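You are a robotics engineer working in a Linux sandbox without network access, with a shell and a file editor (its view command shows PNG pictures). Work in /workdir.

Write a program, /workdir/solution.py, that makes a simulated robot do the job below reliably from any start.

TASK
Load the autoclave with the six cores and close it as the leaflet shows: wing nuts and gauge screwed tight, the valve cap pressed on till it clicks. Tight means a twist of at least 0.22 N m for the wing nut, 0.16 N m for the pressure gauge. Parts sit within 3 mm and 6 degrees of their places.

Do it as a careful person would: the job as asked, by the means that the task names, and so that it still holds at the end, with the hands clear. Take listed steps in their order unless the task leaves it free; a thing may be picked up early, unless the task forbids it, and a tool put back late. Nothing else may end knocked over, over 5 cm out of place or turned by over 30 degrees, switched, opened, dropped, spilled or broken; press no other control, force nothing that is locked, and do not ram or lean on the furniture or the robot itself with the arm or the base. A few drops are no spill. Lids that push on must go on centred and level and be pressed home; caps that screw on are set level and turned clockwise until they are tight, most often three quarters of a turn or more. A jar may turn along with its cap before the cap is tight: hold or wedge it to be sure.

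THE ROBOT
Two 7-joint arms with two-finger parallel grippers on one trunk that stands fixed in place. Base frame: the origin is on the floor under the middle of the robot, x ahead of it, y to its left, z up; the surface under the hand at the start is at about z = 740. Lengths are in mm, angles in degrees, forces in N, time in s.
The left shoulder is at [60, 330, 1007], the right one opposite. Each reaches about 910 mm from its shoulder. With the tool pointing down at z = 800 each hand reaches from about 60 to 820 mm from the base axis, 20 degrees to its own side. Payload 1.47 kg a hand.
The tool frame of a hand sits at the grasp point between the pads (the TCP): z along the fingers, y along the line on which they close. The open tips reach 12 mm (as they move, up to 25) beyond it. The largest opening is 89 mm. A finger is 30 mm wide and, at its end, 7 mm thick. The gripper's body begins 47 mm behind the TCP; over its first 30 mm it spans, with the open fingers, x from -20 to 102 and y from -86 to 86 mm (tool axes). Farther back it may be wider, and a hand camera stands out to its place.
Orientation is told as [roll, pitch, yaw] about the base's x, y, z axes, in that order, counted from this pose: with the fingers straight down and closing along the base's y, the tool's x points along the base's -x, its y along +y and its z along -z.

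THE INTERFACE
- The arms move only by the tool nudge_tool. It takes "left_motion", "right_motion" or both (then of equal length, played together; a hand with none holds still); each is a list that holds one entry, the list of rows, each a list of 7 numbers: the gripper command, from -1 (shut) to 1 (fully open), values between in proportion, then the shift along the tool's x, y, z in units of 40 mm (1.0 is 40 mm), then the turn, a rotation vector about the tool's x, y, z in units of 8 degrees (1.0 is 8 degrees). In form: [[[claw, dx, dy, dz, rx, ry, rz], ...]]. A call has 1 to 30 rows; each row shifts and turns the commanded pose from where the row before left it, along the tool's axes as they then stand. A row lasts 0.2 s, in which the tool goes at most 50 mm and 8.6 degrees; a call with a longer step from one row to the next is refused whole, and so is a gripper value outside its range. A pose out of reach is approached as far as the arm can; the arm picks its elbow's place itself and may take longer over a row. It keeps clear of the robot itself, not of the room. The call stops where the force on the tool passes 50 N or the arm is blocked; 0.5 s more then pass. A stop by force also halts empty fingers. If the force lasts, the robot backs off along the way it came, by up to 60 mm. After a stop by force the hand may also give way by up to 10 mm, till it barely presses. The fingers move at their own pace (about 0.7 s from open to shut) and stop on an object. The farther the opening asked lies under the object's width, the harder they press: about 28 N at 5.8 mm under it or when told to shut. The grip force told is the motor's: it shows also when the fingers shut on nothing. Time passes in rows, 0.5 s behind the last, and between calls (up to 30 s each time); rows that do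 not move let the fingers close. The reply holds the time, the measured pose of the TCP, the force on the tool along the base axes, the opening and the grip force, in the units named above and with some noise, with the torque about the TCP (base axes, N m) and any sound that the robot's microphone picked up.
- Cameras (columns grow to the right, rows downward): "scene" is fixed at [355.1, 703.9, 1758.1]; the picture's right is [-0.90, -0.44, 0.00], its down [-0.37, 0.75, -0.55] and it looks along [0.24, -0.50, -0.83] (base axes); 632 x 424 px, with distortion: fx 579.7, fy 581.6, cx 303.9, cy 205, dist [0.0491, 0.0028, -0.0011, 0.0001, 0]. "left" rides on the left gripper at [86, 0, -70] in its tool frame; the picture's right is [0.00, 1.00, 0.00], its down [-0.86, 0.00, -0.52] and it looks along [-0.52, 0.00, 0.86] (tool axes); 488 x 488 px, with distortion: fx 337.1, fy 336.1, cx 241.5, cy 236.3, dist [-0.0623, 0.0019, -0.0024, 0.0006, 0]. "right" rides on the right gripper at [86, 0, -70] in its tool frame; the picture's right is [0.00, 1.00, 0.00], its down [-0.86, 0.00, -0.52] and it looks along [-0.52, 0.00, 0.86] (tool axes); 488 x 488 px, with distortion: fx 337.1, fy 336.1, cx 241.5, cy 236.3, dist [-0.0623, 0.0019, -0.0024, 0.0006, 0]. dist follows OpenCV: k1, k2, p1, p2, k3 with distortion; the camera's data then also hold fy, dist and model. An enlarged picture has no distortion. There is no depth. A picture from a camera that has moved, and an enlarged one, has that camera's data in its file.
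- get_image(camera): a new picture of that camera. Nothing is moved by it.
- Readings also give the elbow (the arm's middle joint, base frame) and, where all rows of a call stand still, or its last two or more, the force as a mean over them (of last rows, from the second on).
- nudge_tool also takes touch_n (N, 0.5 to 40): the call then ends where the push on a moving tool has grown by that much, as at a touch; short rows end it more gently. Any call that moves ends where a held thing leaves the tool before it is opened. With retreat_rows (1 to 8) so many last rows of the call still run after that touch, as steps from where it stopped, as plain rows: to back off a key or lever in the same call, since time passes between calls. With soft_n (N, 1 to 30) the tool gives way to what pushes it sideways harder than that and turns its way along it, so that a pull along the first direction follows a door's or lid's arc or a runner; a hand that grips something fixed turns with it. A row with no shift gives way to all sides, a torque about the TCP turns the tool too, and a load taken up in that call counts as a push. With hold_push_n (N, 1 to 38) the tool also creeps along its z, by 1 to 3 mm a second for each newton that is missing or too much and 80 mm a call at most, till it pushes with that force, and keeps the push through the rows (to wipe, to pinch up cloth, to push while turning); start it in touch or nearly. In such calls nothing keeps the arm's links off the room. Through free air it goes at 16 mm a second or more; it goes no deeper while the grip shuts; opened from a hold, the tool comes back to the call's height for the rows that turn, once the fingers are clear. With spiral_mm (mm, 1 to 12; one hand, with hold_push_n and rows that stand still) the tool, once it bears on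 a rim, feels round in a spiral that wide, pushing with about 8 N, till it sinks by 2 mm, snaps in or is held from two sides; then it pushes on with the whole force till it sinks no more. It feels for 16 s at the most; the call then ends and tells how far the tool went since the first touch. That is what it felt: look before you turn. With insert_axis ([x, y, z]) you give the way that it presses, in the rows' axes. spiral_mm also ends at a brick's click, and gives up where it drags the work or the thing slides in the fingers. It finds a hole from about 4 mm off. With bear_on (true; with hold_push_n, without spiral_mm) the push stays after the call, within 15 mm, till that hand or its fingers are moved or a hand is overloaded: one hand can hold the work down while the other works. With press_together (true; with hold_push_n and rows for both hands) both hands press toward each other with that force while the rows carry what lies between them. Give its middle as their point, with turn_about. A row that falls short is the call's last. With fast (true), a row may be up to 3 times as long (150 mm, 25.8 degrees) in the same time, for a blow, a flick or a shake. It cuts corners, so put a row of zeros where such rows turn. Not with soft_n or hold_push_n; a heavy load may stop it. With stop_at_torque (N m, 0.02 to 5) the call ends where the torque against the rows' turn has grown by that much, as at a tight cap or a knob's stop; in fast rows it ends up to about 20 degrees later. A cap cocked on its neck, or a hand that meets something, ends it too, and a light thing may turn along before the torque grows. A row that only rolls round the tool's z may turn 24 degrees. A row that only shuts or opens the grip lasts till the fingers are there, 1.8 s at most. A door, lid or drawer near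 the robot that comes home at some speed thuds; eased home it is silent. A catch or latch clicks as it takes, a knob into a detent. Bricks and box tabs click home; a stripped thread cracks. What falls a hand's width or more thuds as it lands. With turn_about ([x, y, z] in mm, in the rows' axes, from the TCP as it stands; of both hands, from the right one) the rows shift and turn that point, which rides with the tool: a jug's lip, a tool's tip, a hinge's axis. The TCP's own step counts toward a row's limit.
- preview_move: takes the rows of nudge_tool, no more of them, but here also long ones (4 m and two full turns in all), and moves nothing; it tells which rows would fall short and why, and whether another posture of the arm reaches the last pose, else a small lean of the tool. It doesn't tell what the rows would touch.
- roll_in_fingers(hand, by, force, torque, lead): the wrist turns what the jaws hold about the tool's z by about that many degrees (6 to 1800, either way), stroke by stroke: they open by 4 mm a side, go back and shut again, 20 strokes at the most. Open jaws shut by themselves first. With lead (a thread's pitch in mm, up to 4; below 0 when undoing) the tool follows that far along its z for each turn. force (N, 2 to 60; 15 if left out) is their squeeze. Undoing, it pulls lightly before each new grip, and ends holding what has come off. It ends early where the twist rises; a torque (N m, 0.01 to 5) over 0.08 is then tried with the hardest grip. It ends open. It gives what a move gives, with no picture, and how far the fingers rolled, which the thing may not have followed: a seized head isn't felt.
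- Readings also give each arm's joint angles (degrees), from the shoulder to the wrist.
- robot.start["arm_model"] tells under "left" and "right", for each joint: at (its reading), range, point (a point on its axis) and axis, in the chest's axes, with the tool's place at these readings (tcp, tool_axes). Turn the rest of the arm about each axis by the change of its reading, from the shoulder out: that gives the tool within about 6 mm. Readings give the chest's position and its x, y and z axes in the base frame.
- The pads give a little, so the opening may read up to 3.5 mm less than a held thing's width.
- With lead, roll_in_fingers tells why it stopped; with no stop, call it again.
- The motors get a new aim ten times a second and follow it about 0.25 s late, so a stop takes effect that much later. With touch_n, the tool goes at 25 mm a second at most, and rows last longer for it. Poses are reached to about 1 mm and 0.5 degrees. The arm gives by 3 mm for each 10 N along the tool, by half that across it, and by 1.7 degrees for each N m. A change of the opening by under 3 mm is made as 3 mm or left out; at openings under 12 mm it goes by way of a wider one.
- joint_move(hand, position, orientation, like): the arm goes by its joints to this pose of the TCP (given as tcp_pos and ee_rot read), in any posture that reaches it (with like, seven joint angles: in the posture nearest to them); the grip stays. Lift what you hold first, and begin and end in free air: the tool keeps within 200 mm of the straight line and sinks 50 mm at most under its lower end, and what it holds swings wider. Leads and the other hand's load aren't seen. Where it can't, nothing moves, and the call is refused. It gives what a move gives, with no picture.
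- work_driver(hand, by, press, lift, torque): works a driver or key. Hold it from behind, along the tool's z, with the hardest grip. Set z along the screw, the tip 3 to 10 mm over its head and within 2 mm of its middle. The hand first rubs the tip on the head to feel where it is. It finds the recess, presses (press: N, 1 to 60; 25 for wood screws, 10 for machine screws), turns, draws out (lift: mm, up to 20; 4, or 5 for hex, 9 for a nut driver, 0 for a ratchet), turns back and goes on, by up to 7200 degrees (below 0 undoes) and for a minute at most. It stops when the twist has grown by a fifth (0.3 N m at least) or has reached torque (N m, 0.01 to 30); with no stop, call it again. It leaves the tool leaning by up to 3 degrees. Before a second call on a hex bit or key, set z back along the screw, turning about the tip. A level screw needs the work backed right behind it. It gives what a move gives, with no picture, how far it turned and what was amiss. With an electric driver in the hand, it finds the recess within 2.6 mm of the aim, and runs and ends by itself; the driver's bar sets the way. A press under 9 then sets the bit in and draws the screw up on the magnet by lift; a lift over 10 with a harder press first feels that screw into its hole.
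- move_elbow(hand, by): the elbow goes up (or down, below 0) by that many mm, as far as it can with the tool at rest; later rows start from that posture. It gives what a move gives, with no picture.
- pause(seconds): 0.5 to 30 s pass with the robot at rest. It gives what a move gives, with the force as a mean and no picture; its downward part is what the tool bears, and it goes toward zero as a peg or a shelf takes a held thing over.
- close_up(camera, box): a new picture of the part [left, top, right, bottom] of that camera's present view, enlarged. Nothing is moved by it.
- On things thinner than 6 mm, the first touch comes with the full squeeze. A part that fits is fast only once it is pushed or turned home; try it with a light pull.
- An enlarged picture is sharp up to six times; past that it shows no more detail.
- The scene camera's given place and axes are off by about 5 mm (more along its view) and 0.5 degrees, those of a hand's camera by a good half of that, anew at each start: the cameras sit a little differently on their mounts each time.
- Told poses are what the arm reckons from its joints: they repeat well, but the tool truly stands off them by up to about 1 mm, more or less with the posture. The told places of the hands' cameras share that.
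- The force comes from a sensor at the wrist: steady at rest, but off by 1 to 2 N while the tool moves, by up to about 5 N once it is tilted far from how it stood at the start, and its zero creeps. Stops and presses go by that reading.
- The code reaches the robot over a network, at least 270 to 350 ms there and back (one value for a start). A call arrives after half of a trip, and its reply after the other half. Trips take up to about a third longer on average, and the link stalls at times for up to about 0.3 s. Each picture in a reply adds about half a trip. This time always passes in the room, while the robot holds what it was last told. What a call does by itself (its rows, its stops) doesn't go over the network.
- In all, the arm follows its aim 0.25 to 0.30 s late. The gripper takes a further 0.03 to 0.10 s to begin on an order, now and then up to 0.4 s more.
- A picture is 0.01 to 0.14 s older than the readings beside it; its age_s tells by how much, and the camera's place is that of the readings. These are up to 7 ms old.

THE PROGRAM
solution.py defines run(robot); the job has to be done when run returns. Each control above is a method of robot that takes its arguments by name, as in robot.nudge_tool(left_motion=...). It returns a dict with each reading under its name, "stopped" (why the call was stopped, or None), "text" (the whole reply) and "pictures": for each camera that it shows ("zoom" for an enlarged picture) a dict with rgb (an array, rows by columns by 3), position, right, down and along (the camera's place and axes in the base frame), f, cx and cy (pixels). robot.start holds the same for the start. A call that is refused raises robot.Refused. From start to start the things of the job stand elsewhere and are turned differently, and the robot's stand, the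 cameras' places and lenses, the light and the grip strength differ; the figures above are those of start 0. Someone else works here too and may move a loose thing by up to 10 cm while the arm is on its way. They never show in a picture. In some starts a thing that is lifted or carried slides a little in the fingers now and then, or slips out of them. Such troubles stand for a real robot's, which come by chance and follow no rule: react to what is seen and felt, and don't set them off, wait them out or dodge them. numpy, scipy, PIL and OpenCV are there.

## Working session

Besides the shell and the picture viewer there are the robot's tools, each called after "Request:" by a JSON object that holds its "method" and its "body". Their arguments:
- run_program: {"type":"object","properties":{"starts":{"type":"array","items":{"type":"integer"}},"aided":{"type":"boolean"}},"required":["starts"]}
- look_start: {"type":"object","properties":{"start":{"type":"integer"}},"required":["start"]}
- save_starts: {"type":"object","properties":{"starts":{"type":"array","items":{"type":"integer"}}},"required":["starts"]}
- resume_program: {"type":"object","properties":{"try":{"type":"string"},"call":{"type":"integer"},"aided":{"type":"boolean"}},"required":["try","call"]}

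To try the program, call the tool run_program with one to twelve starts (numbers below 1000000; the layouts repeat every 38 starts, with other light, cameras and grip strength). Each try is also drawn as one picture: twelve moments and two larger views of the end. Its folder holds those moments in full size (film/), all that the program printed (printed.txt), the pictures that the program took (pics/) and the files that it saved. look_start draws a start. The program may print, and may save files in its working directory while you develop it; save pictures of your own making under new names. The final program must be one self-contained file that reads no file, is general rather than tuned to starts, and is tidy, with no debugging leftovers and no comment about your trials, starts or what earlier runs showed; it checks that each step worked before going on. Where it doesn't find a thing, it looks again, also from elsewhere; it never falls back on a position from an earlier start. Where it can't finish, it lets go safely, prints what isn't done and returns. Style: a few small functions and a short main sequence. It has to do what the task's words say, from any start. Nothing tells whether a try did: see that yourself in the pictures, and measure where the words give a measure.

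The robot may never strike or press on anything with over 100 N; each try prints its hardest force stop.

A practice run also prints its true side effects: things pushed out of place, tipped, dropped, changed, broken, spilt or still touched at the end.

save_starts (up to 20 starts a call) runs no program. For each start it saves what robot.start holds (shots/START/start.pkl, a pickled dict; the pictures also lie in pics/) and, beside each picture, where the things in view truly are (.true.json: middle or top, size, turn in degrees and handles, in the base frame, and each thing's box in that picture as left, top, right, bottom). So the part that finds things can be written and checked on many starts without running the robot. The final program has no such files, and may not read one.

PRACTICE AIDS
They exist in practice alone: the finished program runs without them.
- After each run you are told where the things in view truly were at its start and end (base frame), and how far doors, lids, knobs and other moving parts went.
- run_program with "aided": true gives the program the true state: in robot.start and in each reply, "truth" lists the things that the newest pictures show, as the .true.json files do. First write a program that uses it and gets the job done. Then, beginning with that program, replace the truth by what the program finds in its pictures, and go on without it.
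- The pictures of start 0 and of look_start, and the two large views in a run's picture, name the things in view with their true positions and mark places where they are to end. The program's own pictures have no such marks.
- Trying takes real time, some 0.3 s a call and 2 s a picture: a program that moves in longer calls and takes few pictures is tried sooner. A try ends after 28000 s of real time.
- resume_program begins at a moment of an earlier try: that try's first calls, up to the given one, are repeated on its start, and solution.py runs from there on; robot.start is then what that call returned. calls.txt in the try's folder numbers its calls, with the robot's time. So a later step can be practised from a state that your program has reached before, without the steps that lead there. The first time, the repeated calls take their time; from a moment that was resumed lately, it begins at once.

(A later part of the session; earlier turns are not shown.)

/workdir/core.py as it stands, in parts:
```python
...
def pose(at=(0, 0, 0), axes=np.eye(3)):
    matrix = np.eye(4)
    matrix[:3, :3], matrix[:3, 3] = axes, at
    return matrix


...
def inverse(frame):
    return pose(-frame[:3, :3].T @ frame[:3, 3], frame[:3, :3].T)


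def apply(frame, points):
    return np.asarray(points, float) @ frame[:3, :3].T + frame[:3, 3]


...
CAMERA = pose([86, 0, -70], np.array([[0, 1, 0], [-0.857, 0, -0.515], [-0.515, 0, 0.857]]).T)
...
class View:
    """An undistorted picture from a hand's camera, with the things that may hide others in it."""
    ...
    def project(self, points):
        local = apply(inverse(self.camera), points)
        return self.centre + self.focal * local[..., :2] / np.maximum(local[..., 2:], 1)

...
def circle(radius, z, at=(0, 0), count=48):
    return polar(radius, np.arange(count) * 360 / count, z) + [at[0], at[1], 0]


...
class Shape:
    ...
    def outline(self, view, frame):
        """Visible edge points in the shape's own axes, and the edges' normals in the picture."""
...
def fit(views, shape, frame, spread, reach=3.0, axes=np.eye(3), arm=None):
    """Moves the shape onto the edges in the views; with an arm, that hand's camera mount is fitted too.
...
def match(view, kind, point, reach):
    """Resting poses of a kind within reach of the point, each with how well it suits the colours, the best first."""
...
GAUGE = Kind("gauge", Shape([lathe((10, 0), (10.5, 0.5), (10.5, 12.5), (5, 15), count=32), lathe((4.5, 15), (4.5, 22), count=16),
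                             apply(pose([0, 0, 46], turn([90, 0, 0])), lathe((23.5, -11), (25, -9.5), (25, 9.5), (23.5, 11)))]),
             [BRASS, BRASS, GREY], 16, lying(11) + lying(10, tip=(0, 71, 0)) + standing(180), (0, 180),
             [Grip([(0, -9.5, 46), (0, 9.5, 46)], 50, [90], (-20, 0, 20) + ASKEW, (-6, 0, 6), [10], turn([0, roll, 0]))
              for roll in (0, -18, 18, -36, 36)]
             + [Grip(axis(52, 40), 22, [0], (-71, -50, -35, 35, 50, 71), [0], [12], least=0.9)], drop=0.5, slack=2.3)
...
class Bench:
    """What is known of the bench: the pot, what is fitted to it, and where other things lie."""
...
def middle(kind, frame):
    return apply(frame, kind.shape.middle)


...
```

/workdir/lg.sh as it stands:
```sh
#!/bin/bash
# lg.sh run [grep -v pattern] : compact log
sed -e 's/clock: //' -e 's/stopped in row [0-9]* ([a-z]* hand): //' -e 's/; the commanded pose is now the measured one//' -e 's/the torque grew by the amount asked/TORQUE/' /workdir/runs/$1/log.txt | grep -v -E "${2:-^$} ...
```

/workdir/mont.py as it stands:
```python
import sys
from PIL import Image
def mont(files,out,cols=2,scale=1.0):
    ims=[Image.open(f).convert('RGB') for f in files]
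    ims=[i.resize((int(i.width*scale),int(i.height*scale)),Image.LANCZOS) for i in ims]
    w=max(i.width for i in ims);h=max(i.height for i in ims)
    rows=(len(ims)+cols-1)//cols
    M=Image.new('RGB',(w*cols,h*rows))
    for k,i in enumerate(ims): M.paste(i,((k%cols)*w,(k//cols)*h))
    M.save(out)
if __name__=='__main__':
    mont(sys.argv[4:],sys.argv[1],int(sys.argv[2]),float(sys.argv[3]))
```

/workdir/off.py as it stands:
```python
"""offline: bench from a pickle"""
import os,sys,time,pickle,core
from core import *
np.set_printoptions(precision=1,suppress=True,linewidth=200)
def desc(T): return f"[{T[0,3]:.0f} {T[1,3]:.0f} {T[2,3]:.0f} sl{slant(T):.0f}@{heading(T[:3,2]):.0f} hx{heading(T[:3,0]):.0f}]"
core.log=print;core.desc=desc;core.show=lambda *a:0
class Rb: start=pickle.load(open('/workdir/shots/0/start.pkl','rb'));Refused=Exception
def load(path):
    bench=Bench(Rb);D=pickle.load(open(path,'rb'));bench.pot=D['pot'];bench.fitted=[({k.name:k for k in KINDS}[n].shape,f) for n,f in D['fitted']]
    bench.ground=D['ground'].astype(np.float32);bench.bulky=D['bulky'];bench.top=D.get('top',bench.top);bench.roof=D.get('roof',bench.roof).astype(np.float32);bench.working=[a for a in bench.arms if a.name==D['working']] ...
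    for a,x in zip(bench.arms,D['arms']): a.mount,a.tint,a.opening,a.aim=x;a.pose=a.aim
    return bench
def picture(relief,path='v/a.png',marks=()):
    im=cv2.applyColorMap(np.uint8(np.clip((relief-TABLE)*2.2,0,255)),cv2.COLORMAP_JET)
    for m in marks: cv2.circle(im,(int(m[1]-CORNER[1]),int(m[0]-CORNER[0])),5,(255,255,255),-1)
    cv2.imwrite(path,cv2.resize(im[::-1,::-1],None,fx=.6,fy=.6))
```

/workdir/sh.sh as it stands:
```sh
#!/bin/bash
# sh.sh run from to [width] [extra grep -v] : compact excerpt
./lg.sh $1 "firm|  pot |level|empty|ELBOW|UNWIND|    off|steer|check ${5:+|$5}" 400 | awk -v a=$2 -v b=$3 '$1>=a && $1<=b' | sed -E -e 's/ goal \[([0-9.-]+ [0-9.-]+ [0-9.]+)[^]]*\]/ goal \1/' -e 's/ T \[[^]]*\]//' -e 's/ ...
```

```bash
cd /workdir; cat tr.sh; for s in 1 6 13 38 41 42 45 49 50 56 57; do ./tr.sh 050_start$s 140 | grep -v UNWIND; done | cut -c1-140 | head -170
```

```text
#!/bin/bash
# tr.sh run : only the unusual things of a run
echo "== $1"; grep -E "TROUBLE|LOST|!!|BLOCKED|drag |relay|refused|UNWIND|coaxed|check |set: |nothing" /workdir/runs/$1/log.txt | sed -E -e 's/ part \[.*//' -e 's/ seat \[[^]]*\]//' -e 's/ tool \[.*//' -e 's/sl([0-9.]+)@-?[0-9]+/sl\1/' -e 's/(UNWIND).*/\1/' -e 's/err \[.*T \[[^]]*\]//' -e 's/relay \[([0-9.-]+) ([0-9.-]+) [0-9.]+ (sl[0-9]+).*/relay \1 \2 \3/' -e 's/!! stopped in row.*//' -e 's/ hx[-0-9.]+//' | awk '{ if ($2=="set:") {n++; g=g" "$6; next} if (n>1) printf "  tries:%s\n",g; n=0; g=""; if ($2=="check" && $NF>=0.66) next; if (NF>1) {$1=$1; print substr($0,1,'${2:-150}')} }'
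== 050_start1
233 TROUBLE the jaws have missed the core
244 check core [-15.3 -25.8 -86.6 sl0.1] 0.43
350 plan core left cost 3.24 of 5 relay 585.0 130.0 sl0
403 BLOCKED [ 27.8 53.5 21.5 52.6 -18.1 76.6 22.1] right [602.8 94.4 886.4 sl179.6] clock: 859.1 stopped in row 4 (right hand): the held thi
404 TROUBLE the hand's move was cut short
415 check core [27.8 -0.9 -51.3 sl0.0] 0.49
497 BLOCKED [20.3 48.9 -4.3 62.8 3.7 68.5 0.8] left [705.1 121.4 859.6 sl179.8] clock: 1061.9 stopped in row 8 (left hand): the held thing l
498 TROUBLE the hand's move was cut short
509 check core [-14.1 24.0 -50.9 sl0.0] 0.53
591 inspect seal [ 743.56 -143.56 740. ] nothing
596 inspect seal [503.23 96.48 740. ] nothing
601 inspect seal [ 598.42 -235.96 740. ] nothing
604 inspect seal [ 812.66 -172.54 740. ] nothing
607 inspect seal [ 877.34 -199.05 740. ] nothing
610 inspect seal [ 479. -288.7 740. ] nothing
843 check washer [-46.5 -46.7 14.4 sl0.3] 0.6
1137 plan wing nut right cost 3.37 of 57 relay 570.0 -455.0 sl0
1147 BLOCKED [-25.1 30.2 10.3 100.9 -1.2 57.8 164. ] right [582.1 -467.8 815.5 sl170.5] clock: 2618.1 stopped in row 4 (right hand): the hel
1148 TROUBLE the hand's move was cut short
1159 check wing nut [49.3 -43.2 22.8 sl0.1] 0.22
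  tries: 12.5 0.6
1533 !! heard: snap
== 050_start6
215 coaxed right [587.0 -18.4 814.4 sl171.1] clock: 422.6
219 coaxed right [587.9 -19.6 813.9 sl170.9] clock: 431.9
224 coaxed right [588.2 -18.0 813.9 sl171.6] clock: 442.3
243 plan core left cost 0.15 of 37 relay 600.0 -215.0 sl0
  tries: -0.4 9.8
  tries: 39.6 40.8 9.7 3.1
  tries: 16.8 17.6 18.3 4.6
771 !! heard: thud
771 BLOCKED [ 65.4 26.4 -38.1 104. -26.1 65.8 44.3] right [565.6 -168.4 913.4 sl139.6] clock: 1604.6 heard: thud stopped in row 13 (right ha
772 TROUBLE the hand's move was cut short
783 check wing nut [47.6 43.1 25.9 sl0.1] 0.3
960 BLOCKED [ 39.8 -1.4 -54.5 151.7 81.3 33.9 -2.4] right [460.4 -354.1 819.4 sl139.0] clock: 2103.4 stopped in row 15 (right hand): the hel
961 TROUBLE the hand's move was cut short
972 check wing nut [-45.7 -45.0 24.5 sl0.3] 0.34
978 plan wing nut right cost 1.98 of 30 relay 525.0 -425.0 sl0
987 TROUBLE the jaws have missed the wing nut
999 check wing nut [-47.8 -43.6 24.3 sl0.2] 0.32
1005 plan wing nut right cost 2.2 of 30 relay 525.0 -425.0 sl0
  tries: 0.2 0.6
1116 inspect wing nut [490.42 27.47 750.95] nothing
1119 inspect wing nut [430.4 66.73 747.23] nothing
1124 inspect wing nut [ 566.87 -482.5 740. ] nothing
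1164 plan wing nut right cost 2.3 of 30 relay 630.0 -260.0 sl0
1174 TROUBLE the wing nut did not come up
1185 check wing nut [47.8 -43.9 20.1 sl0.2] 0.33
1191 plan wing nut right cost 1.54 of 24 relay 630.0 -275.0 sl0
  tries: -1.0 0.8
1496 plan gauge right cost 0.39 of 93 relay 645.0 -260.0 sl90
  tries: 0.1 0.3
1600 !! heard: thud
1600 BLOCKED [16.5 28.3 -2.9 78.5 8.8 79.7 45.9] right [618.2 -155.8 964.3 sl170.4] clock: 3672.4 heard: thud stopped in row 16 (right hand)
1601 TROUBLE the hand's move was cut short
1612 check valve cap [-0.4 -36.5 24.7 sl0.1] 0.21
1621 plan valve cap right cost 1.03 of 7 relay 525.0 -455.0 sl90
  tries: -0.9 1.3
1690 !! heard: snap
== 050_start13
433 TROUBLE something is in the way of the seal
445 check seal [0.1 -1.5 -8.3 sl12.4] 0.45
461 BLOCKED [ 19.9 40.8 5.4 73.3 -4.4 66. -44.5] left [657.8 71.5 880.1 sl179.5] clock: 926.1 stopped in row 16 (left hand): the held thing 
462 TROUBLE the hand's move was cut short
473 check seal [1.6 -0.5 -8.4 sl10.8] 0.42
  tries: 22.5 -0.3
605 check washer [47.0 47.2 14.3 sl0.1] 0.63
683 check washer [-46.1 -46.6 14.9 sl0.2] 0.62
732 plan wing nut left cost 0.86 of 2 relay 525.0 160.0 sl90
762 plan wing nut right cost 2.83 of 40 relay 525.0 175.0 sl0
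  tries: -1.7 -0.1
  tries: 5.0 6.8 0.0
1053 BLOCKED [-13.2 62.2 29.2 52. 22.8 87.1 -77.7] right [684.5 -150.4 882.3 sl128.8] clock: 2353.2 stopped in row 23 (right hand): the held
1054 TROUBLE the hand's move was cut short
1065 check wing nut [48.8 -43.6 23.0 sl0.2] 0.24
1129 plan wing nut right cost 0.23 of 2 relay 615.0 -230.0 sl90
1157 plan wing nut right cost 2.55 of 24 relay 615.0 -230.0 sl0
  tries: -0.2 0.0
1478 inspect gauge [ 826.38 -722.69 775.5 ] nothing
1481 inspect gauge [ 545.69 -113.65 775.5 ] nothing
1486 inspect gauge [669.69 10.35 775.5 ] nothing
  tries: 3.2 3.6 -1.6
1584 BLOCKED [ 29.9 24.2 -15. 90.2 6.8 66.4 60.5] right [618.6 -150.8 941.4 sl179.8] clock: 3628.9 stopped in row 18 (right hand): the held 
1585 TROUBLE the hand's move was cut short
1596 check valve cap [-0.3 -36.7 28.6 sl0.2] 0.1
  tries: 13.2 11.8 11.8 11.9 13.3 0.9
1678 !! heard: snap
== 050_start38
279 TROUBLE the jaws have missed the shelf
  tries: 1.9 2.1 1.2
  tries: 16.9 5.7
951 plan wing nut left cost 1.53 of 204 relay 525.0 250.0 sl0
  tries: 0.5 1.3
  tries: 4.4 4.3 4.1 4.2 4.1 4.1 4.5 0.7
1324 !! heard: snap
== 050_start41
206 coaxed right [588.3 33.9 814.1 sl170.9] clock: 413.7
211 coaxed right [589.0 34.7 814.1 sl171.4] clock: 424.2
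216 coaxed right [589.0 33.7 814.0 sl171.1] clock: 434.5
  tries: 18.3 23.9 0.9
690 plan wing nut right cost 0.0 of 100 relay 525.0 205.0 sl90
721 plan wing nut left cost 3.8 of 16 relay 525.0 205.0 sl0
  tries: 0.2 6.1 8.6 1.6
  tries: 3.8 4.5 -2.1
  tries: 7.0 6.7 0.1
1075 plan wing nut right cost 0.55 of 34 relay 585.0 -215.0 sl90
1106 plan wing nut right cost 1.67 of 26 relay 585.0 -230.0 sl0
  tries: -0.2 0.2
1414 plan gauge right cost 0.41 of 98 relay 525.0 190.0 sl90
  tries: 0.0 4.4 4.2 4.0 4.3 4.3 4.8 4.0 -0.1
  tries: 11.5 0.7
1583 !! heard: snap
== 050_start42
221 BLOCKED [ 27. 31.7 -25.1 104.1 11.1 39.1 27.7] left [659.3 296.9 824.9 sl170.2] clock: 415.8 stopped in row 11 (left hand): the held thi
222 TROUBLE the hand's move was cut short
233 check core [-15.3 -24.8 -87.0 sl0.0] 0.42
  tries: 4.3 0.3
447 inspect seal [ 628.15 -113.49 740. ] nothing
450 inspect seal [ 575.97 -185.41 740. ] nothing
453 inspect seal [ 749.27 -123.69 740. ] nothing
456 inspect seal [ 672.82 -239.98 740. ] nothing
459 inspect seal [ 430.21 -245.34 740. ] nothing
462 inspect seal [ 794.01 -234.99 740. ] nothing
806 plan wing nut right cost 1.51 of 92 relay 525.0 190.0 sl0
  tries: 1.3 -0.6
  tries: 6.6 6.1 -0.1
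1234 inspect gauge [ 432.86 -342.11 775.5 ] nothing
1241 plan gauge right cost 0.85 of 60 relay 525.0 205.0 sl90
1281 BLOCKED [ 41.9 45.2 21.8 76.5 -63.8 68.4 -19.2] right [548.7 155.4 882.1 sl137.7] clock: 2865.0 stopped in row 12 (right hand): the hel
1282 TROUBLE the hand's move was cut short
1293 check gauge [-2.0 -0.3 45.8 sl0.2] 0.14
1404 check valve cap [0.5 -35.2 21.8 sl0.3] 0.64
1409 !! heard: snap
== 050_start45
127 TROUBLE the jaws have missed the core
138 check core [27.6 -1.7 -78.9 sl0.0] 0.54
  tries: 2.1 0.2
  tries: 21.1 21.1 20.8 21.2 21.1 21.4 7.5
  tries: 7.1 6.9 0.1
1401 !! heard: snap
== 050_start49
643 check washer [46.9 -46.9 13.6 sl0.1] 0.62
746 plan wing nut right cost 0.16 of 8 relay 570.0 160.0 sl90
775 plan wing nut left cost 1.89 of 40 relay 570.0 175.0 sl0
  tries: -0.6 -0.2
962 inspect wing nut [ 822.56 -425.07 748. ] nothing
1165 plan gauge right cost 0.49 of 38 relay 675.0 -275.0 sl90
  tries: 0.3 -0.8
1278 !! heard: snap
== 050_start50
216 coaxed right [540.6 32.9 813.9 sl171.2] clock: 400.6
221 coaxed right [539.4 33.0 814.0 sl171.2] clock: 410.5
226 coaxed right [539.5 33.0 814.0 sl171.2] clock: 420.6
  tries: 19.5 0.9
428 !! heard: thud
428 BLOCKED [ 8.9 43.4 28.8 68.1 -12. 67.3 -53.6] left [648.5 -2.0 923.7 sl170.2] clock: 853.6 heard: thud stopped in row 6 (left hand): the
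429 TROUBLE the hand's move was cut short
441 check core [-14.7 -24.5 -51.8 sl0.0] 0.47
551 BLOCKED [ 1.6 52.5 19.7 68. -17.7 62.3 -76.6] right [713.8 -170.5 805.4 sl179.8] clock: 1129.8 stopped in row 1 (right hand): the held t
552 TROUBLE the hand's move was cut short
563 check lid [0.1 -0.8 -5.9 sl0.2] 0.39
878 !! heard: thud
958 inspect wing nut [652.66 62.4 748. ] nothing
  tries: 4.7 5.2 4.4 4.7 4.3 4.3 4.4 5.0 4.9 4.9 4.6 5.1 0.8
  tries: 12.1 0.7
1430 !! heard: snap
== 050_start56
177 TROUBLE the jaws have missed the core
188 check core [-14.2 25.1 -85.0 sl0.0] 0.51
```

```bash
cd /workdir; for s in 56 57 85; do ./tr.sh 050_start$s 140 | grep -v UNWIND; done | cut -c1-140 | head -120
```

```text
== 050_start56
177 TROUBLE the jaws have missed the core
188 check core [-14.2 25.1 -85.0 sl0.0] 0.51
336 inspect core [471.14 137.74 752. ] nothing
389 BLOCKED [ 0.5 23.6 -2.5 110.2 1. 46. 62.4] left [603.0 347.8 827.1 sl179.6] clock: 764.9 stopped in row 9 (left hand): the held thing le
390 TROUBLE the hand's move was cut short
401 check core [-13.8 26.0 -50.5 sl0.0] 0.51
520 plan lid left cost 0.95 of 53 relay 570.0 340.0 sl0
  tries: -0.4 -0.2
  tries: 17.5 5.4
  tries: 5.0 5.7 -0.0
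1028 plan wing nut left cost 1.45 of 18 relay 465.0 -95.0 sl0
1040 TROUBLE the jaws have missed the wing nut
1052 check wing nut [49.7 -47.5 26.5 sl0.2] 0.43
1060 plan wing nut left cost 1.58 of 18 relay 465.0 -95.0 sl0
1071 TROUBLE the jaws have missed the wing nut
1083 check wing nut [46.7 -43.6 25.8 sl0.1] 0.33
1091 plan wing nut left cost 1.74 of 15 relay 465.0 -110.0 sl0
  tries: 0.3 0.5
1432 TROUBLE the gauge has not met its seat
1443 check gauge [-1.7 -1.3 48.1 sl0.0] 0.24
1477 TROUBLE the gauge has not met its seat
1488 check gauge [-1.2 -0.1 49.0 sl0.4] 0.27
1517 TROUBLE the gauge has not met its seat
1529 check gauge [0.9 1.3 46.6 sl0.3] 0.22
1535 plan gauge left cost 2.28 of 161 relay 570.0 310.0 sl0
  tries: 0.5 -0.3
1631 inspect valve cap [471.14 137.74 753. ] nothing
1663 inspect valve cap [883.33 717.78 740. ] nothing
1666 inspect valve cap [423. 748.18 740. ] nothing
1704 plan valve cap right cost 2.57 of 4 relay 570.0 280.0 sl90
  tries: 3.0 12.9 12.3 11.4 14.1 13.1 0.7
1791 !! heard: snap
== 050_start57
  tries: 16.2 14.1 16.5 3.0
672 check washer [46.4 -47.6 13.7 sl0.2] 0.61
678 plan wing nut right cost 0.14 of 6 relay 570.0 145.0 sl90
709 plan wing nut left cost 1.86 of 40 relay 570.0 160.0 sl0
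  tries: 0.3 0.4
824 plan wing nut right cost 0.69 of 37 relay 570.0 175.0 sl90
855 plan wing nut left cost 2.67 of 16 relay 570.0 190.0 sl0
  tries: -0.4 0.3
964 plan wing nut right cost 0.83 of 105 relay 540.0 -470.0 sl0
  tries: -0.7 0.1
  tries: 4.3 4.2 4.2 4.3 4.0 4.1 3.7 -1.2
  tries: 11.4 -0.1
1558 !! heard: snap
== 050_start85
368 TROUBLE the core has left the hand
379 check core [-11.2 23.1 -42.4 sl0.1] 0.37
382 inspect core [487.9 26.9 868.5] nothing
  tries: 31.6 31.6 31.6
424 BLOCKED [ 2.8 4.3 1.7 140. 0. 35.5 3.1] left [472.5 297.4 815.5 sl179.9] clock: 788.2 stopped in row 13 (left hand): the held thing left
424 TROUBLE the hand's move was cut short
436 check core [-11.2 22.3 -42.0 sl0.0] 0.44
  tries: 31.8 31.5 32.3
478 TROUBLE the core does not go down
489 check core [-11.1 22.3 -42.0 sl0.1] 0.43
495 plan core left cost 0.08 of 87 relay 525.0 220.0 sl0
533 BLOCKED [ 30. 15.9 -13.4 124.8 5.2 39.7 89.3] left [523.7 191.1 814.8 sl179.6] clock: 1003.2 stopped in row 5 (left hand): the held thin
534 TROUBLE the hand's move was cut short
546 check core [-10.9 22.6 -42.7 sl0.0] 0.46
550 coaxed left [484.1 33.5 852.0 sl171.4] clock: 1046.7
555 coaxed left [483.5 33.1 850.6 sl171.3] clock: 1056.6
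559 coaxed left [484.3 33.1 850.7 sl171.2] clock: 1065.4
569 check core [-16.9 25.5 -44.4 sl0.1] 0.4
  tries: 31.1 31.7 31.4
612 TROUBLE the core does not go down
623 check core [-16.6 24.0 -46.6 sl0.0] 0.37
  tries: 31.2 30.9 30.9
665 TROUBLE the core does not go down
676 check core [-16.8 24.1 -46.3 sl0.0] 0.42
  tries: 31.0 31.1 30.8
724 TROUBLE the core does not go down
735 check core [-17.6 24.1 -45.7 sl0.0] 0.4
  tries: 30.7 30.7 30.3
781 TROUBLE the core does not go down
792 check core [-16.8 21.6 -46.9 sl0.0] 0.46
  tries: 27.8 27.8 27.9
839 TROUBLE the core does not go down
851 check core [-16.7 21.5 -46.3 sl0.0] 0.44
  tries: 27.9 27.8 27.7
897 TROUBLE the core does not go down
908 check core [-16.5 21.3 -46.8 sl0.0] 0.46
  tries: 28.1 28.3 28.1
954 TROUBLE the core does not go down
957 LOST the core does not go down
```

```bash
cd /workdir; ./sh.sh 050_start85 330 385 200 | head -50; ls runs/050_start85 | grep -E "^0(3[3-9]|4[0-4]|56|90)"
```

```text
 331 miss [0.03 0.02 5.88]
 331 set: rise -3.0 gap 0.9 part [524.5 10.4 798.3 sl0.4@79 hx176.3] goal 525.3 10.5 797.4 left [513.7 11.9 831.5 sl179.3@168 hx-3.6] w 28.1 F [0.4 0.3 0.5] 624.5 TOUCH
 343 tray [-0.8 0.1 -46.0 sl0.0@0 hx1.0] -> [-0.7 0.1 -46.0 sl0.0@25 hx1.1] 0.8 core in tray [27.12 0.12 3.88]
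 346 inspect core [287.61 112.46 752. ] score 0.91 [288.6 114.5 740.0 sl0.0@0 hx0.0]
 349 fit [288.4 114.0 740.0 sl0.4@73 hx-2.2] 0.9
 349 plan core left cost 1.1 of 174 direct tool [279.3 111.9 784.7 sl175.0@-167 hx-167.2] in part [-9.4 0.0 44.7 sl175.0@-180 hx-180.0]
 352 hover [288.9 114.2 740.0 sl0.5@26 hx-2.3] 0.87
 356 miss [ 1. -0.36 0.64]
 358 shut left [280.9 111.8 784.7 sl175.2@-165 hx-167.5] err [ 1.1 -0.26 0.59] w 27.7 F [-0.24 0.12 0.51] 681.6
 362 in hand [-11.8 0.6 46.0 sl175.2@-10 hx179.7] 0.95
 367 !! the held thing left the tool
 367 miss [ 0.37 -1.07 2.25]
 367 set: rise -3.0 gap 24.2 part [483.0 33.3 821.6 sl0.0@-29 hx127.1] goal 483.1 33.6 797.4 left [487.8 26.9 868.5 sl175.2@-44 hx-53.2] w 0.0 F [ 0.1 -0.5 0.2] 696.7 the held thing left the tool
 368 TROUBLE the core has left the hand
 382 inspect core [487.9 26.9 868.5] nothing
 385 inspect core [466.87 297.49 754. ] score 0.91 [466.9 297.5 740.0 sl0.0@0 hx0.0]
0343_check0_core.jpg
0343_check1_core.jpg
0349_look_core.jpg
0352_hover_core.jpg
0362_hand_core.jpg
0379_check0_core.jpg
0379_check1_core.jpg
0382_none_core.jpg
0388_look_core.jpg
0391_hover_core.jpg
0399_hand_core.jpg
0406_hand_core.jpg
0413_hand_core.jpg
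0421_hand_core.jpg
0436_check0_core.jpg
0436_check1_core.jpg
0442_look_core.jpg
0445_hover_core.jpg
0569_check0_core.jpg
0569_check1_core.jpg
0908_check0_core.jpg
0908_check1_core.jpg
```

```bash
cd /workdir; R=runs/050_start85; python3 mont.py v/a.png 3 0.65 $R/0379_check0_core.jpg $R/0379_check1_core.jpg $R/0569_check0_core.jpg $R/0569_check1_core.jpg $R/0908_check0_core.jpg $R/0908_check1_core.jpg; grep -E "level|empty|check" $R/log.txt | sed -n '14,34p' | cut -c1-220
```

```text
 343     level [26.4 0.7 -42.1 sl0.1@64 hx-2.2] 0.84 loose [0.64, 0.64, 0.81, 0.64, 0.65, 0.63, 0.62, 0.65, 0.8, 0.64, 0.66, 0.63]
 343   check core [26.4 0.7 -42.1 sl0.1@64 hx-2.2] seat [27.3 0.6 -43.0 sl0.0@0 hx1.0] 0.84
 343     empty 0.29
 379     level [-11.2 23.1 -42.4 sl0.1@-69 hx-0.5] 0.37 loose [0.44, 0.49, 0.42, 0.41, 0.46, 0.4, 0.41, 0.45, 0.38, 0.37, 0.4, 0.38]
 379   check core [-11.2 23.1 -42.4 sl0.1@-69 hx-0.5] seat [-15.2 24.2 -43.0 sl0.0@25 hx1.1] 0.37
 379     empty 0.26
 436     level [-11.2 22.3 -42.0 sl0.0@-69 hx3.6] 0.44 loose [0.47, 0.46, 0.48, 0.44, 0.49, 0.45, 0.45, 0.44, 0.42, 0.46, 0.46, 0.46]
 436   check core [-11.2 22.3 -42.0 sl0.0@-69 hx3.6] seat [-15.2 24.2 -43.0 sl0.0@25 hx1.1] 0.44
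 436     empty 0.28
 489     level [-11.1 22.3 -42.0 sl0.1@173 hx3.5] 0.43 loose [0.48, 0.45, 0.46, 0.42, 0.48, 0.47, 0.46, 0.41, 0.47, 0.46, 0.43, 0.48]
 489   check core [-11.1 22.3 -42.0 sl0.1@173 hx3.5] seat [-15.2 24.2 -43.0 sl0.0@25 hx1.1] 0.43
 489     empty 0.24
 546     level [-10.9 22.6 -42.7 sl0.0@-15 hx0.9] 0.46 loose [0.45, 0.43, 0.47, 0.44, 0.52, 0.46, 0.49, 0.46, 0.41, 0.47, 0.46, 0.47]
 546   check core [-10.9 22.6 -42.7 sl0.0@-15 hx0.9] seat [-15.2 24.2 -43.0 sl0.0@25 hx1.1] 0.46
 546     empty 0.29
 569     level [-16.9 25.5 -44.4 sl0.1@-14 hx3.3] 0.4 loose [0.43, 0.39, 0.45, 0.43, 0.43, 0.36, 0.41, 0.39, 0.44, 0.45, 0.39, 0.43]
 569   check core [-16.9 25.5 -44.4 sl0.1@-14 hx3.3] seat [-14.3 24.0 -43.0 sl0.0@-26 hx-1.3] 0.4
 569     empty 0.14
 623     level [-16.6 24.0 -46.6 sl0.0@41 hx-0.9] 0.37 loose [0.41, 0.42, 0.4, 0.47, 0.39, 0.41, 0.44, 0.41, 0.41, 0.43, 0.39, 0.46]
 623   check core [-16.6 24.0 -46.6 sl0.0@41 hx-0.9] seat [-14.3 24.0 -43.0 sl0.0@-26 hx-1.3] 0.37
 623     empty 0.11
```

View /workdir/v/a.png

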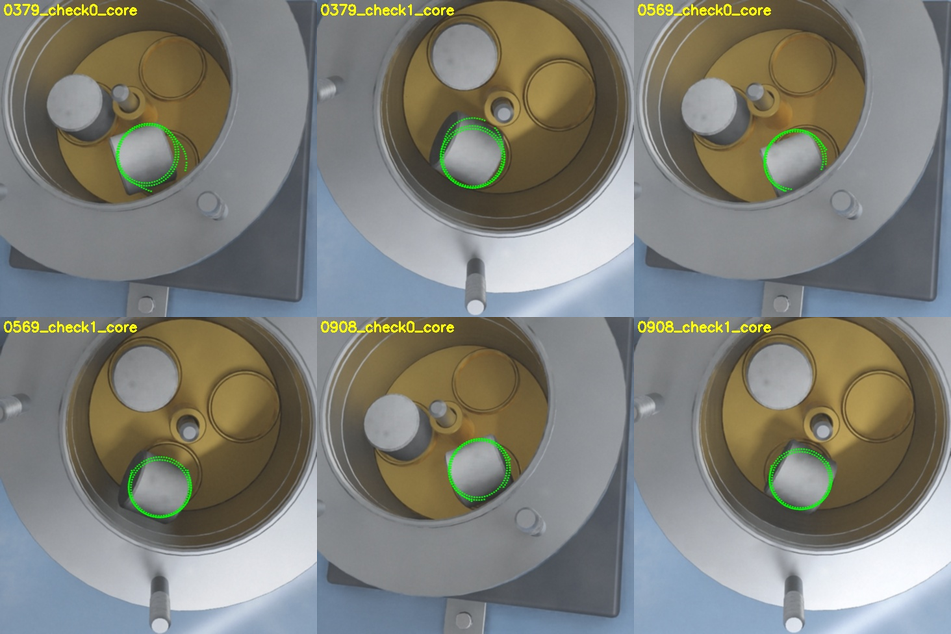

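```bash
cd /workdir; cat t15.py; cat t19.py; python3 t19.py 050 | tail -30; python3 t15.py gauge 050 | cut -c1-200
```

```text
"""direct placements of a kind: grip, tries, last gap, touch"""
import re,glob,sys,numpy as np
from core import *
def P(s):
    m=re.search(r'\[(\S+) (\S+) (\S+) sl(\S+)@(\S+) hx(\S+)\]',s);return list(map(float,m.groups()))
rows=[]
for run in sorted(sum((glob.glob('runs/'+p+'*') for p in sys.argv[2:]),[])):
    cur=None
    for l in open(run+'/log.txt'):
        m=re.search(r'plan (.*) (left|right) cost',l)
        if m:
            cur=None
            if m[1]==sys.argv[1] and 'direct' in l:
                x,y,z,sl,at,hx=P(l[l.index('in part'):]);t=(180-sl)*(1 if abs(wrap(at-hx))<90 else -1)
                cur=dict(run=run[5:],n=int(l.split()[0]),t=t,g=[],touch=[],sh=[],off=[],chk='');rows.append(cur)
        if not cur: continue
        m=re.search(r'in hand .* (\S+)$',l)
        if m: cur['sh'].append(float(m[1]))
        m=re.search(r'gap (\S+) part \[(\S+) (\S+) .*goal \[(\S+) (\S+) ',l)
        if m: cur['g'].append(float(m[1]));cur['touch'].append('TOUCH' in l);cur['off'].append(np.hypot(float(m[2])-float(m[4]),float(m[3])-float(m[5])))
        m=re.search(r'check .* (\S+)$',l)
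        if m and not cur['chk']: cur['chk']=m[1]
rows=[r for r in rows if r['g']]
if len(rows)<30:
    for r in sorted(rows,key=lambda r:r['t']): print(r['run'],r['n'],'t %.0f'%r['t'],r['g'],'touch',r['touch'][-1],'share',r['sh'][0],'check',r['chk'])
else:
    for lo,hi in ((-90,-50),(-50,-25),(-25,-5),(-5,5),(5,25),(25,50),(50,90)):
        R=[r for r in rows if lo<=r['t']<hi];print((lo,hi),len(R),'tries',sorted(len(r['g']) for r in R),'no touch',[(r['g'][-1],r['chk']) for r in R if not r['touch'][-1]])
    print('last gaps',np.percentile([r['g'][-1] for r in rows],[0,5,50,95,100]),'misses',np.percentile([g for r in rows for g in r['g'][:-1]],[0,5,50,95,100]))
"""slides in hand per lift, and losses, by start"""
import re,glob,sys,numpy as np
np.set_printoptions(precision=1,suppress=True)
B=r'\[(\S+) (\S+) (\S+) sl(\S+)@(\S+) hx(\S+)\]'
for run in sorted(sum((glob.glob('runs/'+p+'*') for p in sys.argv[1:]),[])):
    kind=None;ev=[];n=0;first=None
    for l in open(run+'/log.txt'):
        m=re.search(r'plan (.*) (left|right) cost',l)
        if m: kind=m[1]
        if ' shut ' in l: n+=1;first=True;at=int(l.split()[0]);t0=float(re.search(r'clock: (\S+)',l)[1])
        m=re.search(r'in hand '+B+' -> '+B+r' (\S+)',l)
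        if m and first:
            g=np.array(list(map(float,m.groups())));d=g[6:9]-g[:3];first=False
            if np.hypot(d[0],d[2])>3 : ev.append(f'{kind[:4]}{n}({d[0]:.0f},{d[2]:.0f})')
        m=re.search(r'clock: (\S+).*left the tool',l)
        if m: ev.append(f'LOST-{kind[:4]}{n}@{float(m[1])-t0:.0f}s')
        if 'did not come up' in l: ev.append(f'UP-{kind[:4]}{n}')
    print(run[5:],n,' '.join(ev))
050_start1 25 core7(4,-6) LOST-core8@4s LOST-core10@4s wing21(0,-3) LOST-wing22@3s
050_start13 27 LOST-seal9@6s LOST-wing21@8s LOST-valv26@6s
050_start38 22 gaug21(-2,3)
050_start41 25 
050_start42 24 LOST-core4@5s LOST-gaug22@5s
050_start45 21 wash15(2,-2)
050_start49 23 
050_start50 22 LOST-core8@4s seal10(1,-4) LOST-lid11@4s
050_start56 31 core4(3,0) LOST-core8@4s gaug26(3,-2) gaug27(2,-2)
050_start57 25 gaug24(-2,4)
050_start6 30 LOST-wing16@5s LOST-wing19@7s UP-wing23 LOST-valv28@6s
050_start85 18 LOST-core7@15s LOST-core8@38s LOST-core11@3s
050_start57 1367 t -62 [4.3, 4.2, 4.2, 4.3, 4.0, 4.1, 3.7, -1.2] touch True share 0.8 check 0.86
050_start41 1444 t -57 [4.4, 4.2, 4.0, 4.3, 4.3, 4.8, 4.0, -0.1] touch True share 0.78 check 0.88
050_start49 1192 t -57 [-0.8] touch True share 0.75 check 0.81
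050_start6 1524 t -57 [0.3] touch True share 0.7 check 0.92
050_start38 1165 t -55 [4.4, 4.3, 4.1, 4.2, 4.1, 4.1, 4.5, 0.7] touch True share 0.72 check 0.94
050_start1 1422 t -47 [-0.8] touch True share 0.85 check 0.88
050_start45 1304 t -0 [-0.5] touch True share 0.81 check 0.8
050_start56 1573 t -0 [-0.3] touch False share 0.88 check 0.74
050_start50 1238 t 48 [4.7, 5.2, 4.4, 4.7, 4.3, 4.3, 4.4, 5.0, 4.9, 4.9, 4.6, 5.1, 0.8] touch True share 0.98 check 0.88
050_start13 1494 t 55 [3.2, 3.6, -1.6] touch True share 0.87 check 0.67
050_start42 1303 t 55 [2.0] touch True share 0.86 check 0.87
050_start56 1413 t 55 [-3.6] touch False share 0.87 check 0.24
050_start56 1449 t 62 [-5.8] touch False share 0.73 check 0.27
050_start56 1494 t 62 [-4.8] touch False share 0.87 check 0.22
```

```bash
cd /workdir; f() { awk -v a=$2 -v b=$3 '$1>=a && $1<=b' runs/050_start$1/log.txt | grep -E "plan|firm|set:|shut" | sed -E -e 's/ (left|right) \[.*err/ err/' -e 's/T \[.*//' -e 's/ tool \[[^]]*\]//' | cut -c1-190; }; echo 56; f 56 1413 1440; f 56 1449 1480; echo 57; f 57 1367 1400 | head -9; echo 50; f 50 1238 1270 | head -7;  ls runs/050_start56 | grep -E "^14.*hand"; ls runs/050_start57 | grep -E "^13[6-9].*hand" | head -2;  ls runs/050_start50 | grep -E "^12[4-9].*hand" | head -2
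```

```text
56
1413 plan gauge right cost 1.39 of 225 direct in part [0.0 17.2 48.0 sl125.0@-90 hx-90.0]
1420   shut err [ 0.2  -0.01 -0.01] w 49.6 F [-1.72 -0.08  0.48] 
1424     firm [-30.6 0.8 41.6 sl124.9@-2 hx-91.7] 0.87 slid [-30.1 0.7 41.0 sl124.8@-2 hx-91.6] 0.88
1427   set: rise -3.0 gap -3.6 part [646.9 112.8 881.2 sl0.3@-70 hx91.5] goal [647.6 110.8 884.8 sl0.2@12 hx91.2] err [-0.04  1.74  1.43] w 49.6 F [-2.2  3.1  1.4] 
1449 plan gauge right cost 1.87 of 74 direct in part [-1.2 17.2 47.6 sl117.6@-68 hx-130.0]
1457   shut err [-0.15 -0.36 -0.15] w 50.0 F [-1.59  0.56  1.  ] 
1462     firm [-24.7 23.1 37.1 sl118.5@-36 hx-116.5] 0.61 slid [-20.1 30.1 33.9 sl114.5@-47 hx-126.8] 0.73
1466     firm [-19.3 31.5 33.3 sl113.5@-50 hx-128.9] 0.74 slid [-20.2 30.4 34.0 sl114.4@-48 hx-127.1] 0.75
1470   set: rise -3.0 gap -5.8 part [646.7 109.3 879.4 sl0.6@25 hx154.0] goal [648.3 110.6 885.2 sl0.1@-3 hx154.0] err [-0.63 -0.77 -0.78] w 50.0 F [-1.5  0.8  0.3] 
57
1367 plan gauge right cost 1.68 of 6 direct in part [-1.2 -17.9 47.6 sl117.6@68 hx-50.0]
1374   shut err [-0.5  -0.64  0.09] w 49.3 F [-0.46 -0.49  0.66] 
1378     firm [23.0 26.3 36.4 sl115.9@-142 hx-70.1] 0.58 slid [19.6 25.9 41.7 sl122.1@-138 hx-61.6] 0.8
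1382     firm [19.8 25.9 41.5 sl121.8@-139 hx-61.8] 0.8 slid [20.4 25.9 40.8 sl121.0@-139 hx-61.2] 0.83
1386   set: rise -3.0 gap 4.3 part [647.0 -38.9 888.7 sl0.3@-154 hx48.7] goal [647.3 -39.7 884.4 sl0.1@133 hx48.7] err [0. 0. 0.] w 49.3 F [-0.9  0.  -0.3] 
1389     firm [19.6 26.1 41.5 sl121.8@-138 hx-61.8] 0.77 slid [20.2 26.1 40.8 sl121.0@-139 hx-61.3] 0.82
1393   set: rise -3.0 gap 4.2 part [646.1 -39.2 888.7 sl0.5@114 hx48.6] goal [647.6 -39.8 884.6 sl0.1@131 hx48.7] err [0. 0. 0.] w 49.3 F [-0.9  0.  -0.4] 
1396     firm [19.6 25.8 41.6 sl122.0@-138 hx-61.6] 0.79 slid [20.5 25.8 40.6 sl120.9@-139 hx-61.6] 0.84
1399   set: rise -3.0 gap 4.2 part [648.5 -39.9 888.9 sl0.2@-122 hx48.9] goal [647.9 -39.8 884.6 sl0.1@133 hx48.7] err [0. 0. 0.] w 49.3 F [-0.8  0.3 -0.4] 
50
1238 plan gauge right cost 1.06 of 168 direct in part [-1.3 12.8 50.1 sl132.3@-73 hx-107.2]
1245   shut err [ 0.56 -0.27  0.25] w 50.7 F [0.31 1.   0.57] 
1249     firm [-24.2 16.1 43.7 sl132.6@-28 hx-103.9] 0.98 slid [-23.7 19.7 42.2 sl130.2@-34 hx-107.8] 0.98
1253   set: rise -3.0 gap 4.7 part [548.2 9.7 888.9 sl0.4@-67 hx-142.9] goal [548.6 10.0 884.1 sl0.1@-156 hx-143.0] err [0. 0. 0.] w 49.6 F [0.4 0.8 0.4] 
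1256     firm [-23.7 16.4 43.6 sl132.4@-29 hx-104.4] 0.98 slid [-24.7 14.1 44.0 sl133.0@-25 hx-102.2] 0.98
1259   set: rise -3.0 gap 5.2 part [550.1 8.0 889.2 sl0.3@179 hx-143.2] goal [548.4 10.0 884.1 sl0.1@-147 hx-143.1] err [0. 0. 0.] w 49.6 F [0.5 1.4 0.3] 
1262     firm [-23.8 16.2 43.7 sl132.5@-29 hx-104.3] 0.98 slid [-22.6 21.5 41.4 sl129.0@-37 hx-110.1] 0.98
1424_hand_gauge.jpg
1462_hand_gauge.jpg
1466_hand_gauge.jpg
1378_hand_gauge.jpg
1382_hand_gauge.jpg
1249_hand_gauge.jpg
1256_hand_gauge.jpg
```

```bash
cd /workdir; python3 mont.py v/a.png 3 0.65 runs/050_start56/1424_hand_gauge.jpg runs/050_start56/1466_hand_gauge.jpg runs/050_start57/1382_hand_gauge.jpg runs/050_start50/1249_hand_gauge.jpg $(ls runs/050_start38/*hand_gauge* | head -1) $(ls runs/050_start41/14[5-9]*hand_gauge* | head -1)
```

```text
(no output)
```

View /workdir/v/a.png

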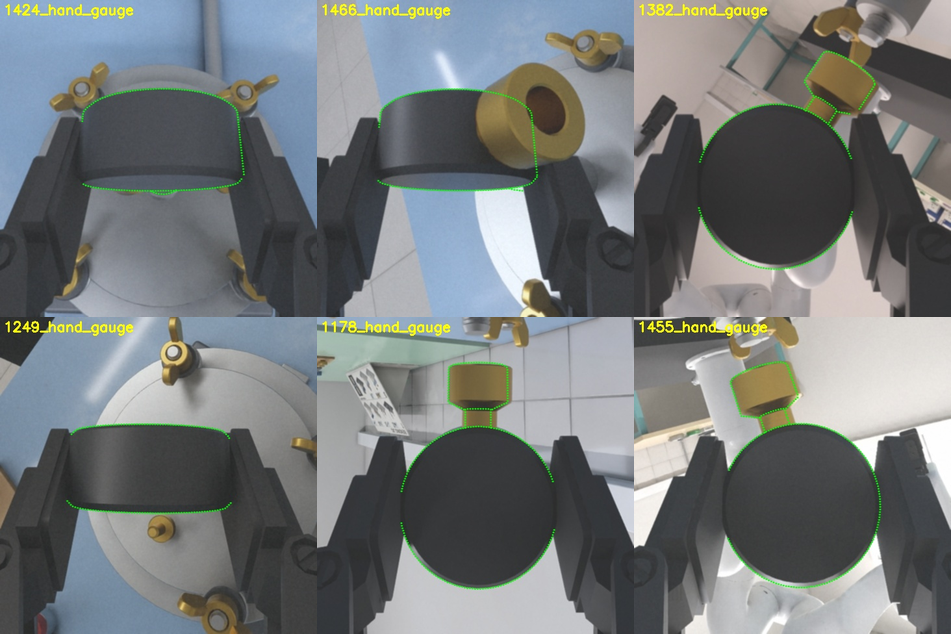

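```bash
cd /workdir; R=runs/050_start56; python3 mont.py v/a.png 3 0.55 $(ls $R/1[45][0-9][0-9]_{look,hover}_gauge.jpg | sort | head -6); awk '$1>=1405 && $1<=1500' $R/log.txt | grep -E "inspect|  fit|level|hover" | cut -c1-150
```

```text
1409 inspect gauge [ 483.62 -276.29  751.  ] score 0.81 [459.5 -299.4 751.0 sl90.0@45 hx135.0]
1413     level [468.3 -308.2 751.0 sl90.0@58 hx148.0] 0.77 loose [0.73, 0.72, 0.73, 0.73, 0.73, 0.38, 0.73, 0.74, 0.69, 0.7, 0.73, 0.73, 0.75, 0.73, 0
1413   fit [468.3 -308.2 751.0 sl90.0@58 hx148.0] 0.77
1416   hover [468.3 -308.6 750.7 sl90.3@58 hx148.5] 0.8
1446 inspect gauge [ 494.4 -268.   767.7] score 0.82 [459.3 -300.1 751.0 sl90.0@45 hx135.0]
1449     level [483.2 -224.5 751.0 sl90.0@-78 hx12.3] 0.77 loose [0.75, 0.74, 0.73, 0.74, 0.7, 0.41, 0.74, 0.74, 0.71, 0.72, 0.75, 0.7, 0.76, 0.73, 0.
1449   fit [483.2 -224.5 751.0 sl90.0@-78 hx12.3] 0.77
1452   hover [484.6 -224.6 751.0 sl90.3@-79 hx11.1] 0.71
1491 inspect gauge [ 493.2 -271.6  768.7] score 0.8 [455.5 -294.4 751.0 sl90.0@30 hx120.0]
1494     level [485.3 -224.4 750.9 sl90.0@-79 hx10.6] 0.74 loose [0.75, 0.76, 0.75, 0.75, 0.75, 0.73, 0.75, 0.74, 0.75, 0.74, 0.73, 0.33, 0.73, 0.75, 
1494   fit [485.3 -224.4 750.9 sl90.0@-79 hx10.6] 0.74
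1497   hover [485.6 -224.4 750.7 sl90.2@-79 hx10.8] 0.72
```

View /workdir/v/a.png

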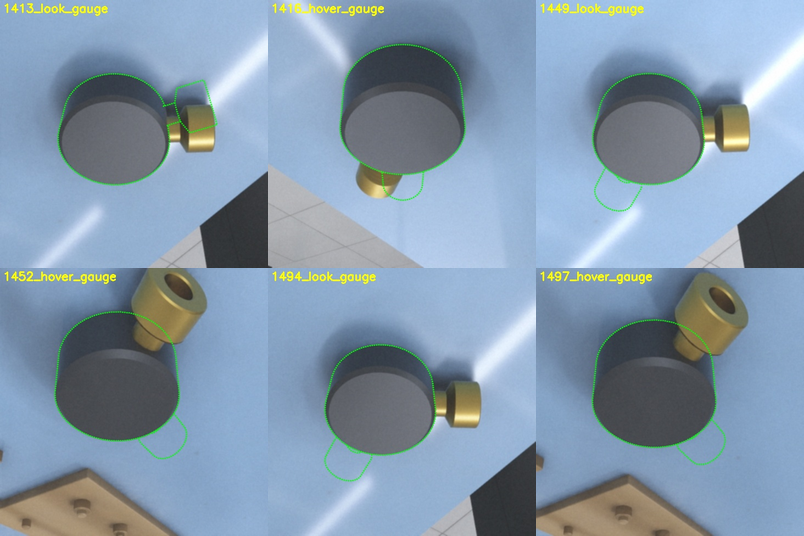

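```bash
cd /workdir; R=runs/050_start56; ls $R/pics | grep -E "^14[0-9][0-9]_.*png" | tr '\n' ' '; grep calibrated $R/log.txt; cat $R/pics/$(ls $R/pics | grep -E "^14[0-9][0-9]_.*json" | head -1) | tr -d ' \n'; echo; grep -E "^14(09|1[0-4]) " $R/calls.txt | cut -c1-150; head -3 $R/calls.txt | cut -c1-200; grep -n "def pose" -B1 -A6 src/a_head.py
```

```text
1485_zoom.png 1489_zoom.png 1492_zoom.png   54 calibrated right [647.7 110.8 839.9 sl0.1@-75 hx0.2] 0.89 [-0.4 -0.9 4.1 sl0.2@-63 hx-0.2]
  77 calibrated left [647.8 111.6 839.9 sl0.1@-63 hx0.1] 0.85 [-0.1 1.4 -2.9 sl0.4@-68 hx-0.3]
{"position":[483.7,-277.2,979.9],"right":[-0.6817,-0.7316,0.0012],"down":[-0.7316,0.6817,0.0037],"along":[-0.0036,0.0016,-1.0],"f":309.8,"cx":241.7,"cy":233.3,"age_s":0.047}
1409 3157.5 s close_up
1410 3159.7 s move_elbow
1411 3162.6 s nudge_tool
1412 3163.8 s nudge_tool
1413 3164.1 s close_up
1414 3180.5 s nudge_tool
1 3.9 s joint_move
2 8.1 s joint_move
3 9.2 s nudge_tool
27-
28:def pose(at=(0, 0, 0), axes=np.eye(3)):
29-    matrix = np.eye(4)
30-    matrix[:3, :3], matrix[:3, 3] = axes, at
31-    return matrix
32-
33-
34-def spin(degrees):
```

```bash
cd /workdir; cat > t25.py <<'E'
from off import *
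import json
def view(run,n,arm,mount=None):
    J=json.load(open(f'runs/{run}/pics/{n}_zoom.json'));J['rgb']=cv2.imread(f'runs/{run}/pics/{n}_zoom.png')[...,::-1]
    u,_,v=np.linalg.svd(np.column_stack([J['right'],J['down'],J['along']]))
    arm.pose=pose(J['position'],u@v)@inverse(CAMERA);arm.width=88.8
    return View(J,arm)
if __name__=='__main__':
    b=Bench(Rb);a=b.arms[1];a.mount=pose([-.4,-.9,4.1])
    v=view('050_start56',1492,a)
    M=match(v,GAUGE,np.array([493,-271,768.]),130)
    p=middle(GAUGE,M[0][1])
    M=[m for m in M if np.linalg.norm(middle(GAUGE,m[1])-p)<20]
    for s,f in M[:16]:
        g,sh=fit([v],GAUGE.shape,f,(3,3,3,.3,.3,12),5);print(round(s,2),desc(f),'->',desc(g),round(sh,2))
    im=v.rgb.astype(np.uint8).copy();f=M[0][1]
    for u in v.project(apply(f,GAUGE.shape.outline(v,f)[0])): cv2.circle(im,tuple(np.round(u).astype(int).tolist()),1,(0,255,0),-1)
    cv2.imwrite('v/a.png',cv2.resize(im[120:370,120:370,::-1],None,fx=3,fy=3))
E
python3 t25.py
```

```text
0.77 [458 -301 751 sl90@45 hx135] -> [457 -299 751 sl90@40 hx130] 0.87
0.66 [453 -297 751 sl90@30 hx120] -> [457 -299 751 sl90@40 hx130] 0.87
0.54 [467 -309 751 sl90@60 hx150] -> [466 -307 751 sl90@55 hx145] 0.8
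0.53 [490 -318 751 sl90@90 hx180] -> [490 -316 751 sl90@88 hx178] 0.79
0.52 [480 -316 751 sl90@75 hx165] -> [479 -314 751 sl90@74 hx164] 0.81
0.52 [503 -316 751 sl90@105 hx-165] -> [504 -314 751 sl90@105 hx-165] 0.74
0.52 [512 -235 751 sl90@-120 hx-30] -> [512 -235 747 sl90@-120 hx-30] 0.37
0.51 [523 -240 751 sl90@-135 hx-45] -> [525 -238 751 sl90@-136 hx-46] 0.66
0.51 [502 -228 751 sl90@-105 hx-15] -> [504 -225 751 sl90@-105 hx-15] 0.68
0.51 [530 -249 751 sl90@-150 hx-60] -> [532 -248 750 sl90@-152 hx-62] 0.66
0.51 [513 -313 751 sl90@120 hx-150] -> [511 -311 751 sl90@115 hx-155] 0.7
0.51 [448 -283 751 sl90@15 hx105] -> [449 -286 751 sl90@21 hx111] 0.8
0.51 [490 -226 751 sl90@-90 hx0] -> [489 -224 751 sl90@-86 hx4] 0.61
0.51 [458 -240 751 sl90@-45 hx45] -> [458 -238 751 sl90@-43 hx47] 0.63
0.51 [534 -285 751 sl90@165 hx-105] -> [535 -286 751 sl90@159 hx-111] 0.63
0.51 [467 -232 751 sl90@-60 hx30] -> [469 -230 751 sl90@-60 hx30] 0.66
```

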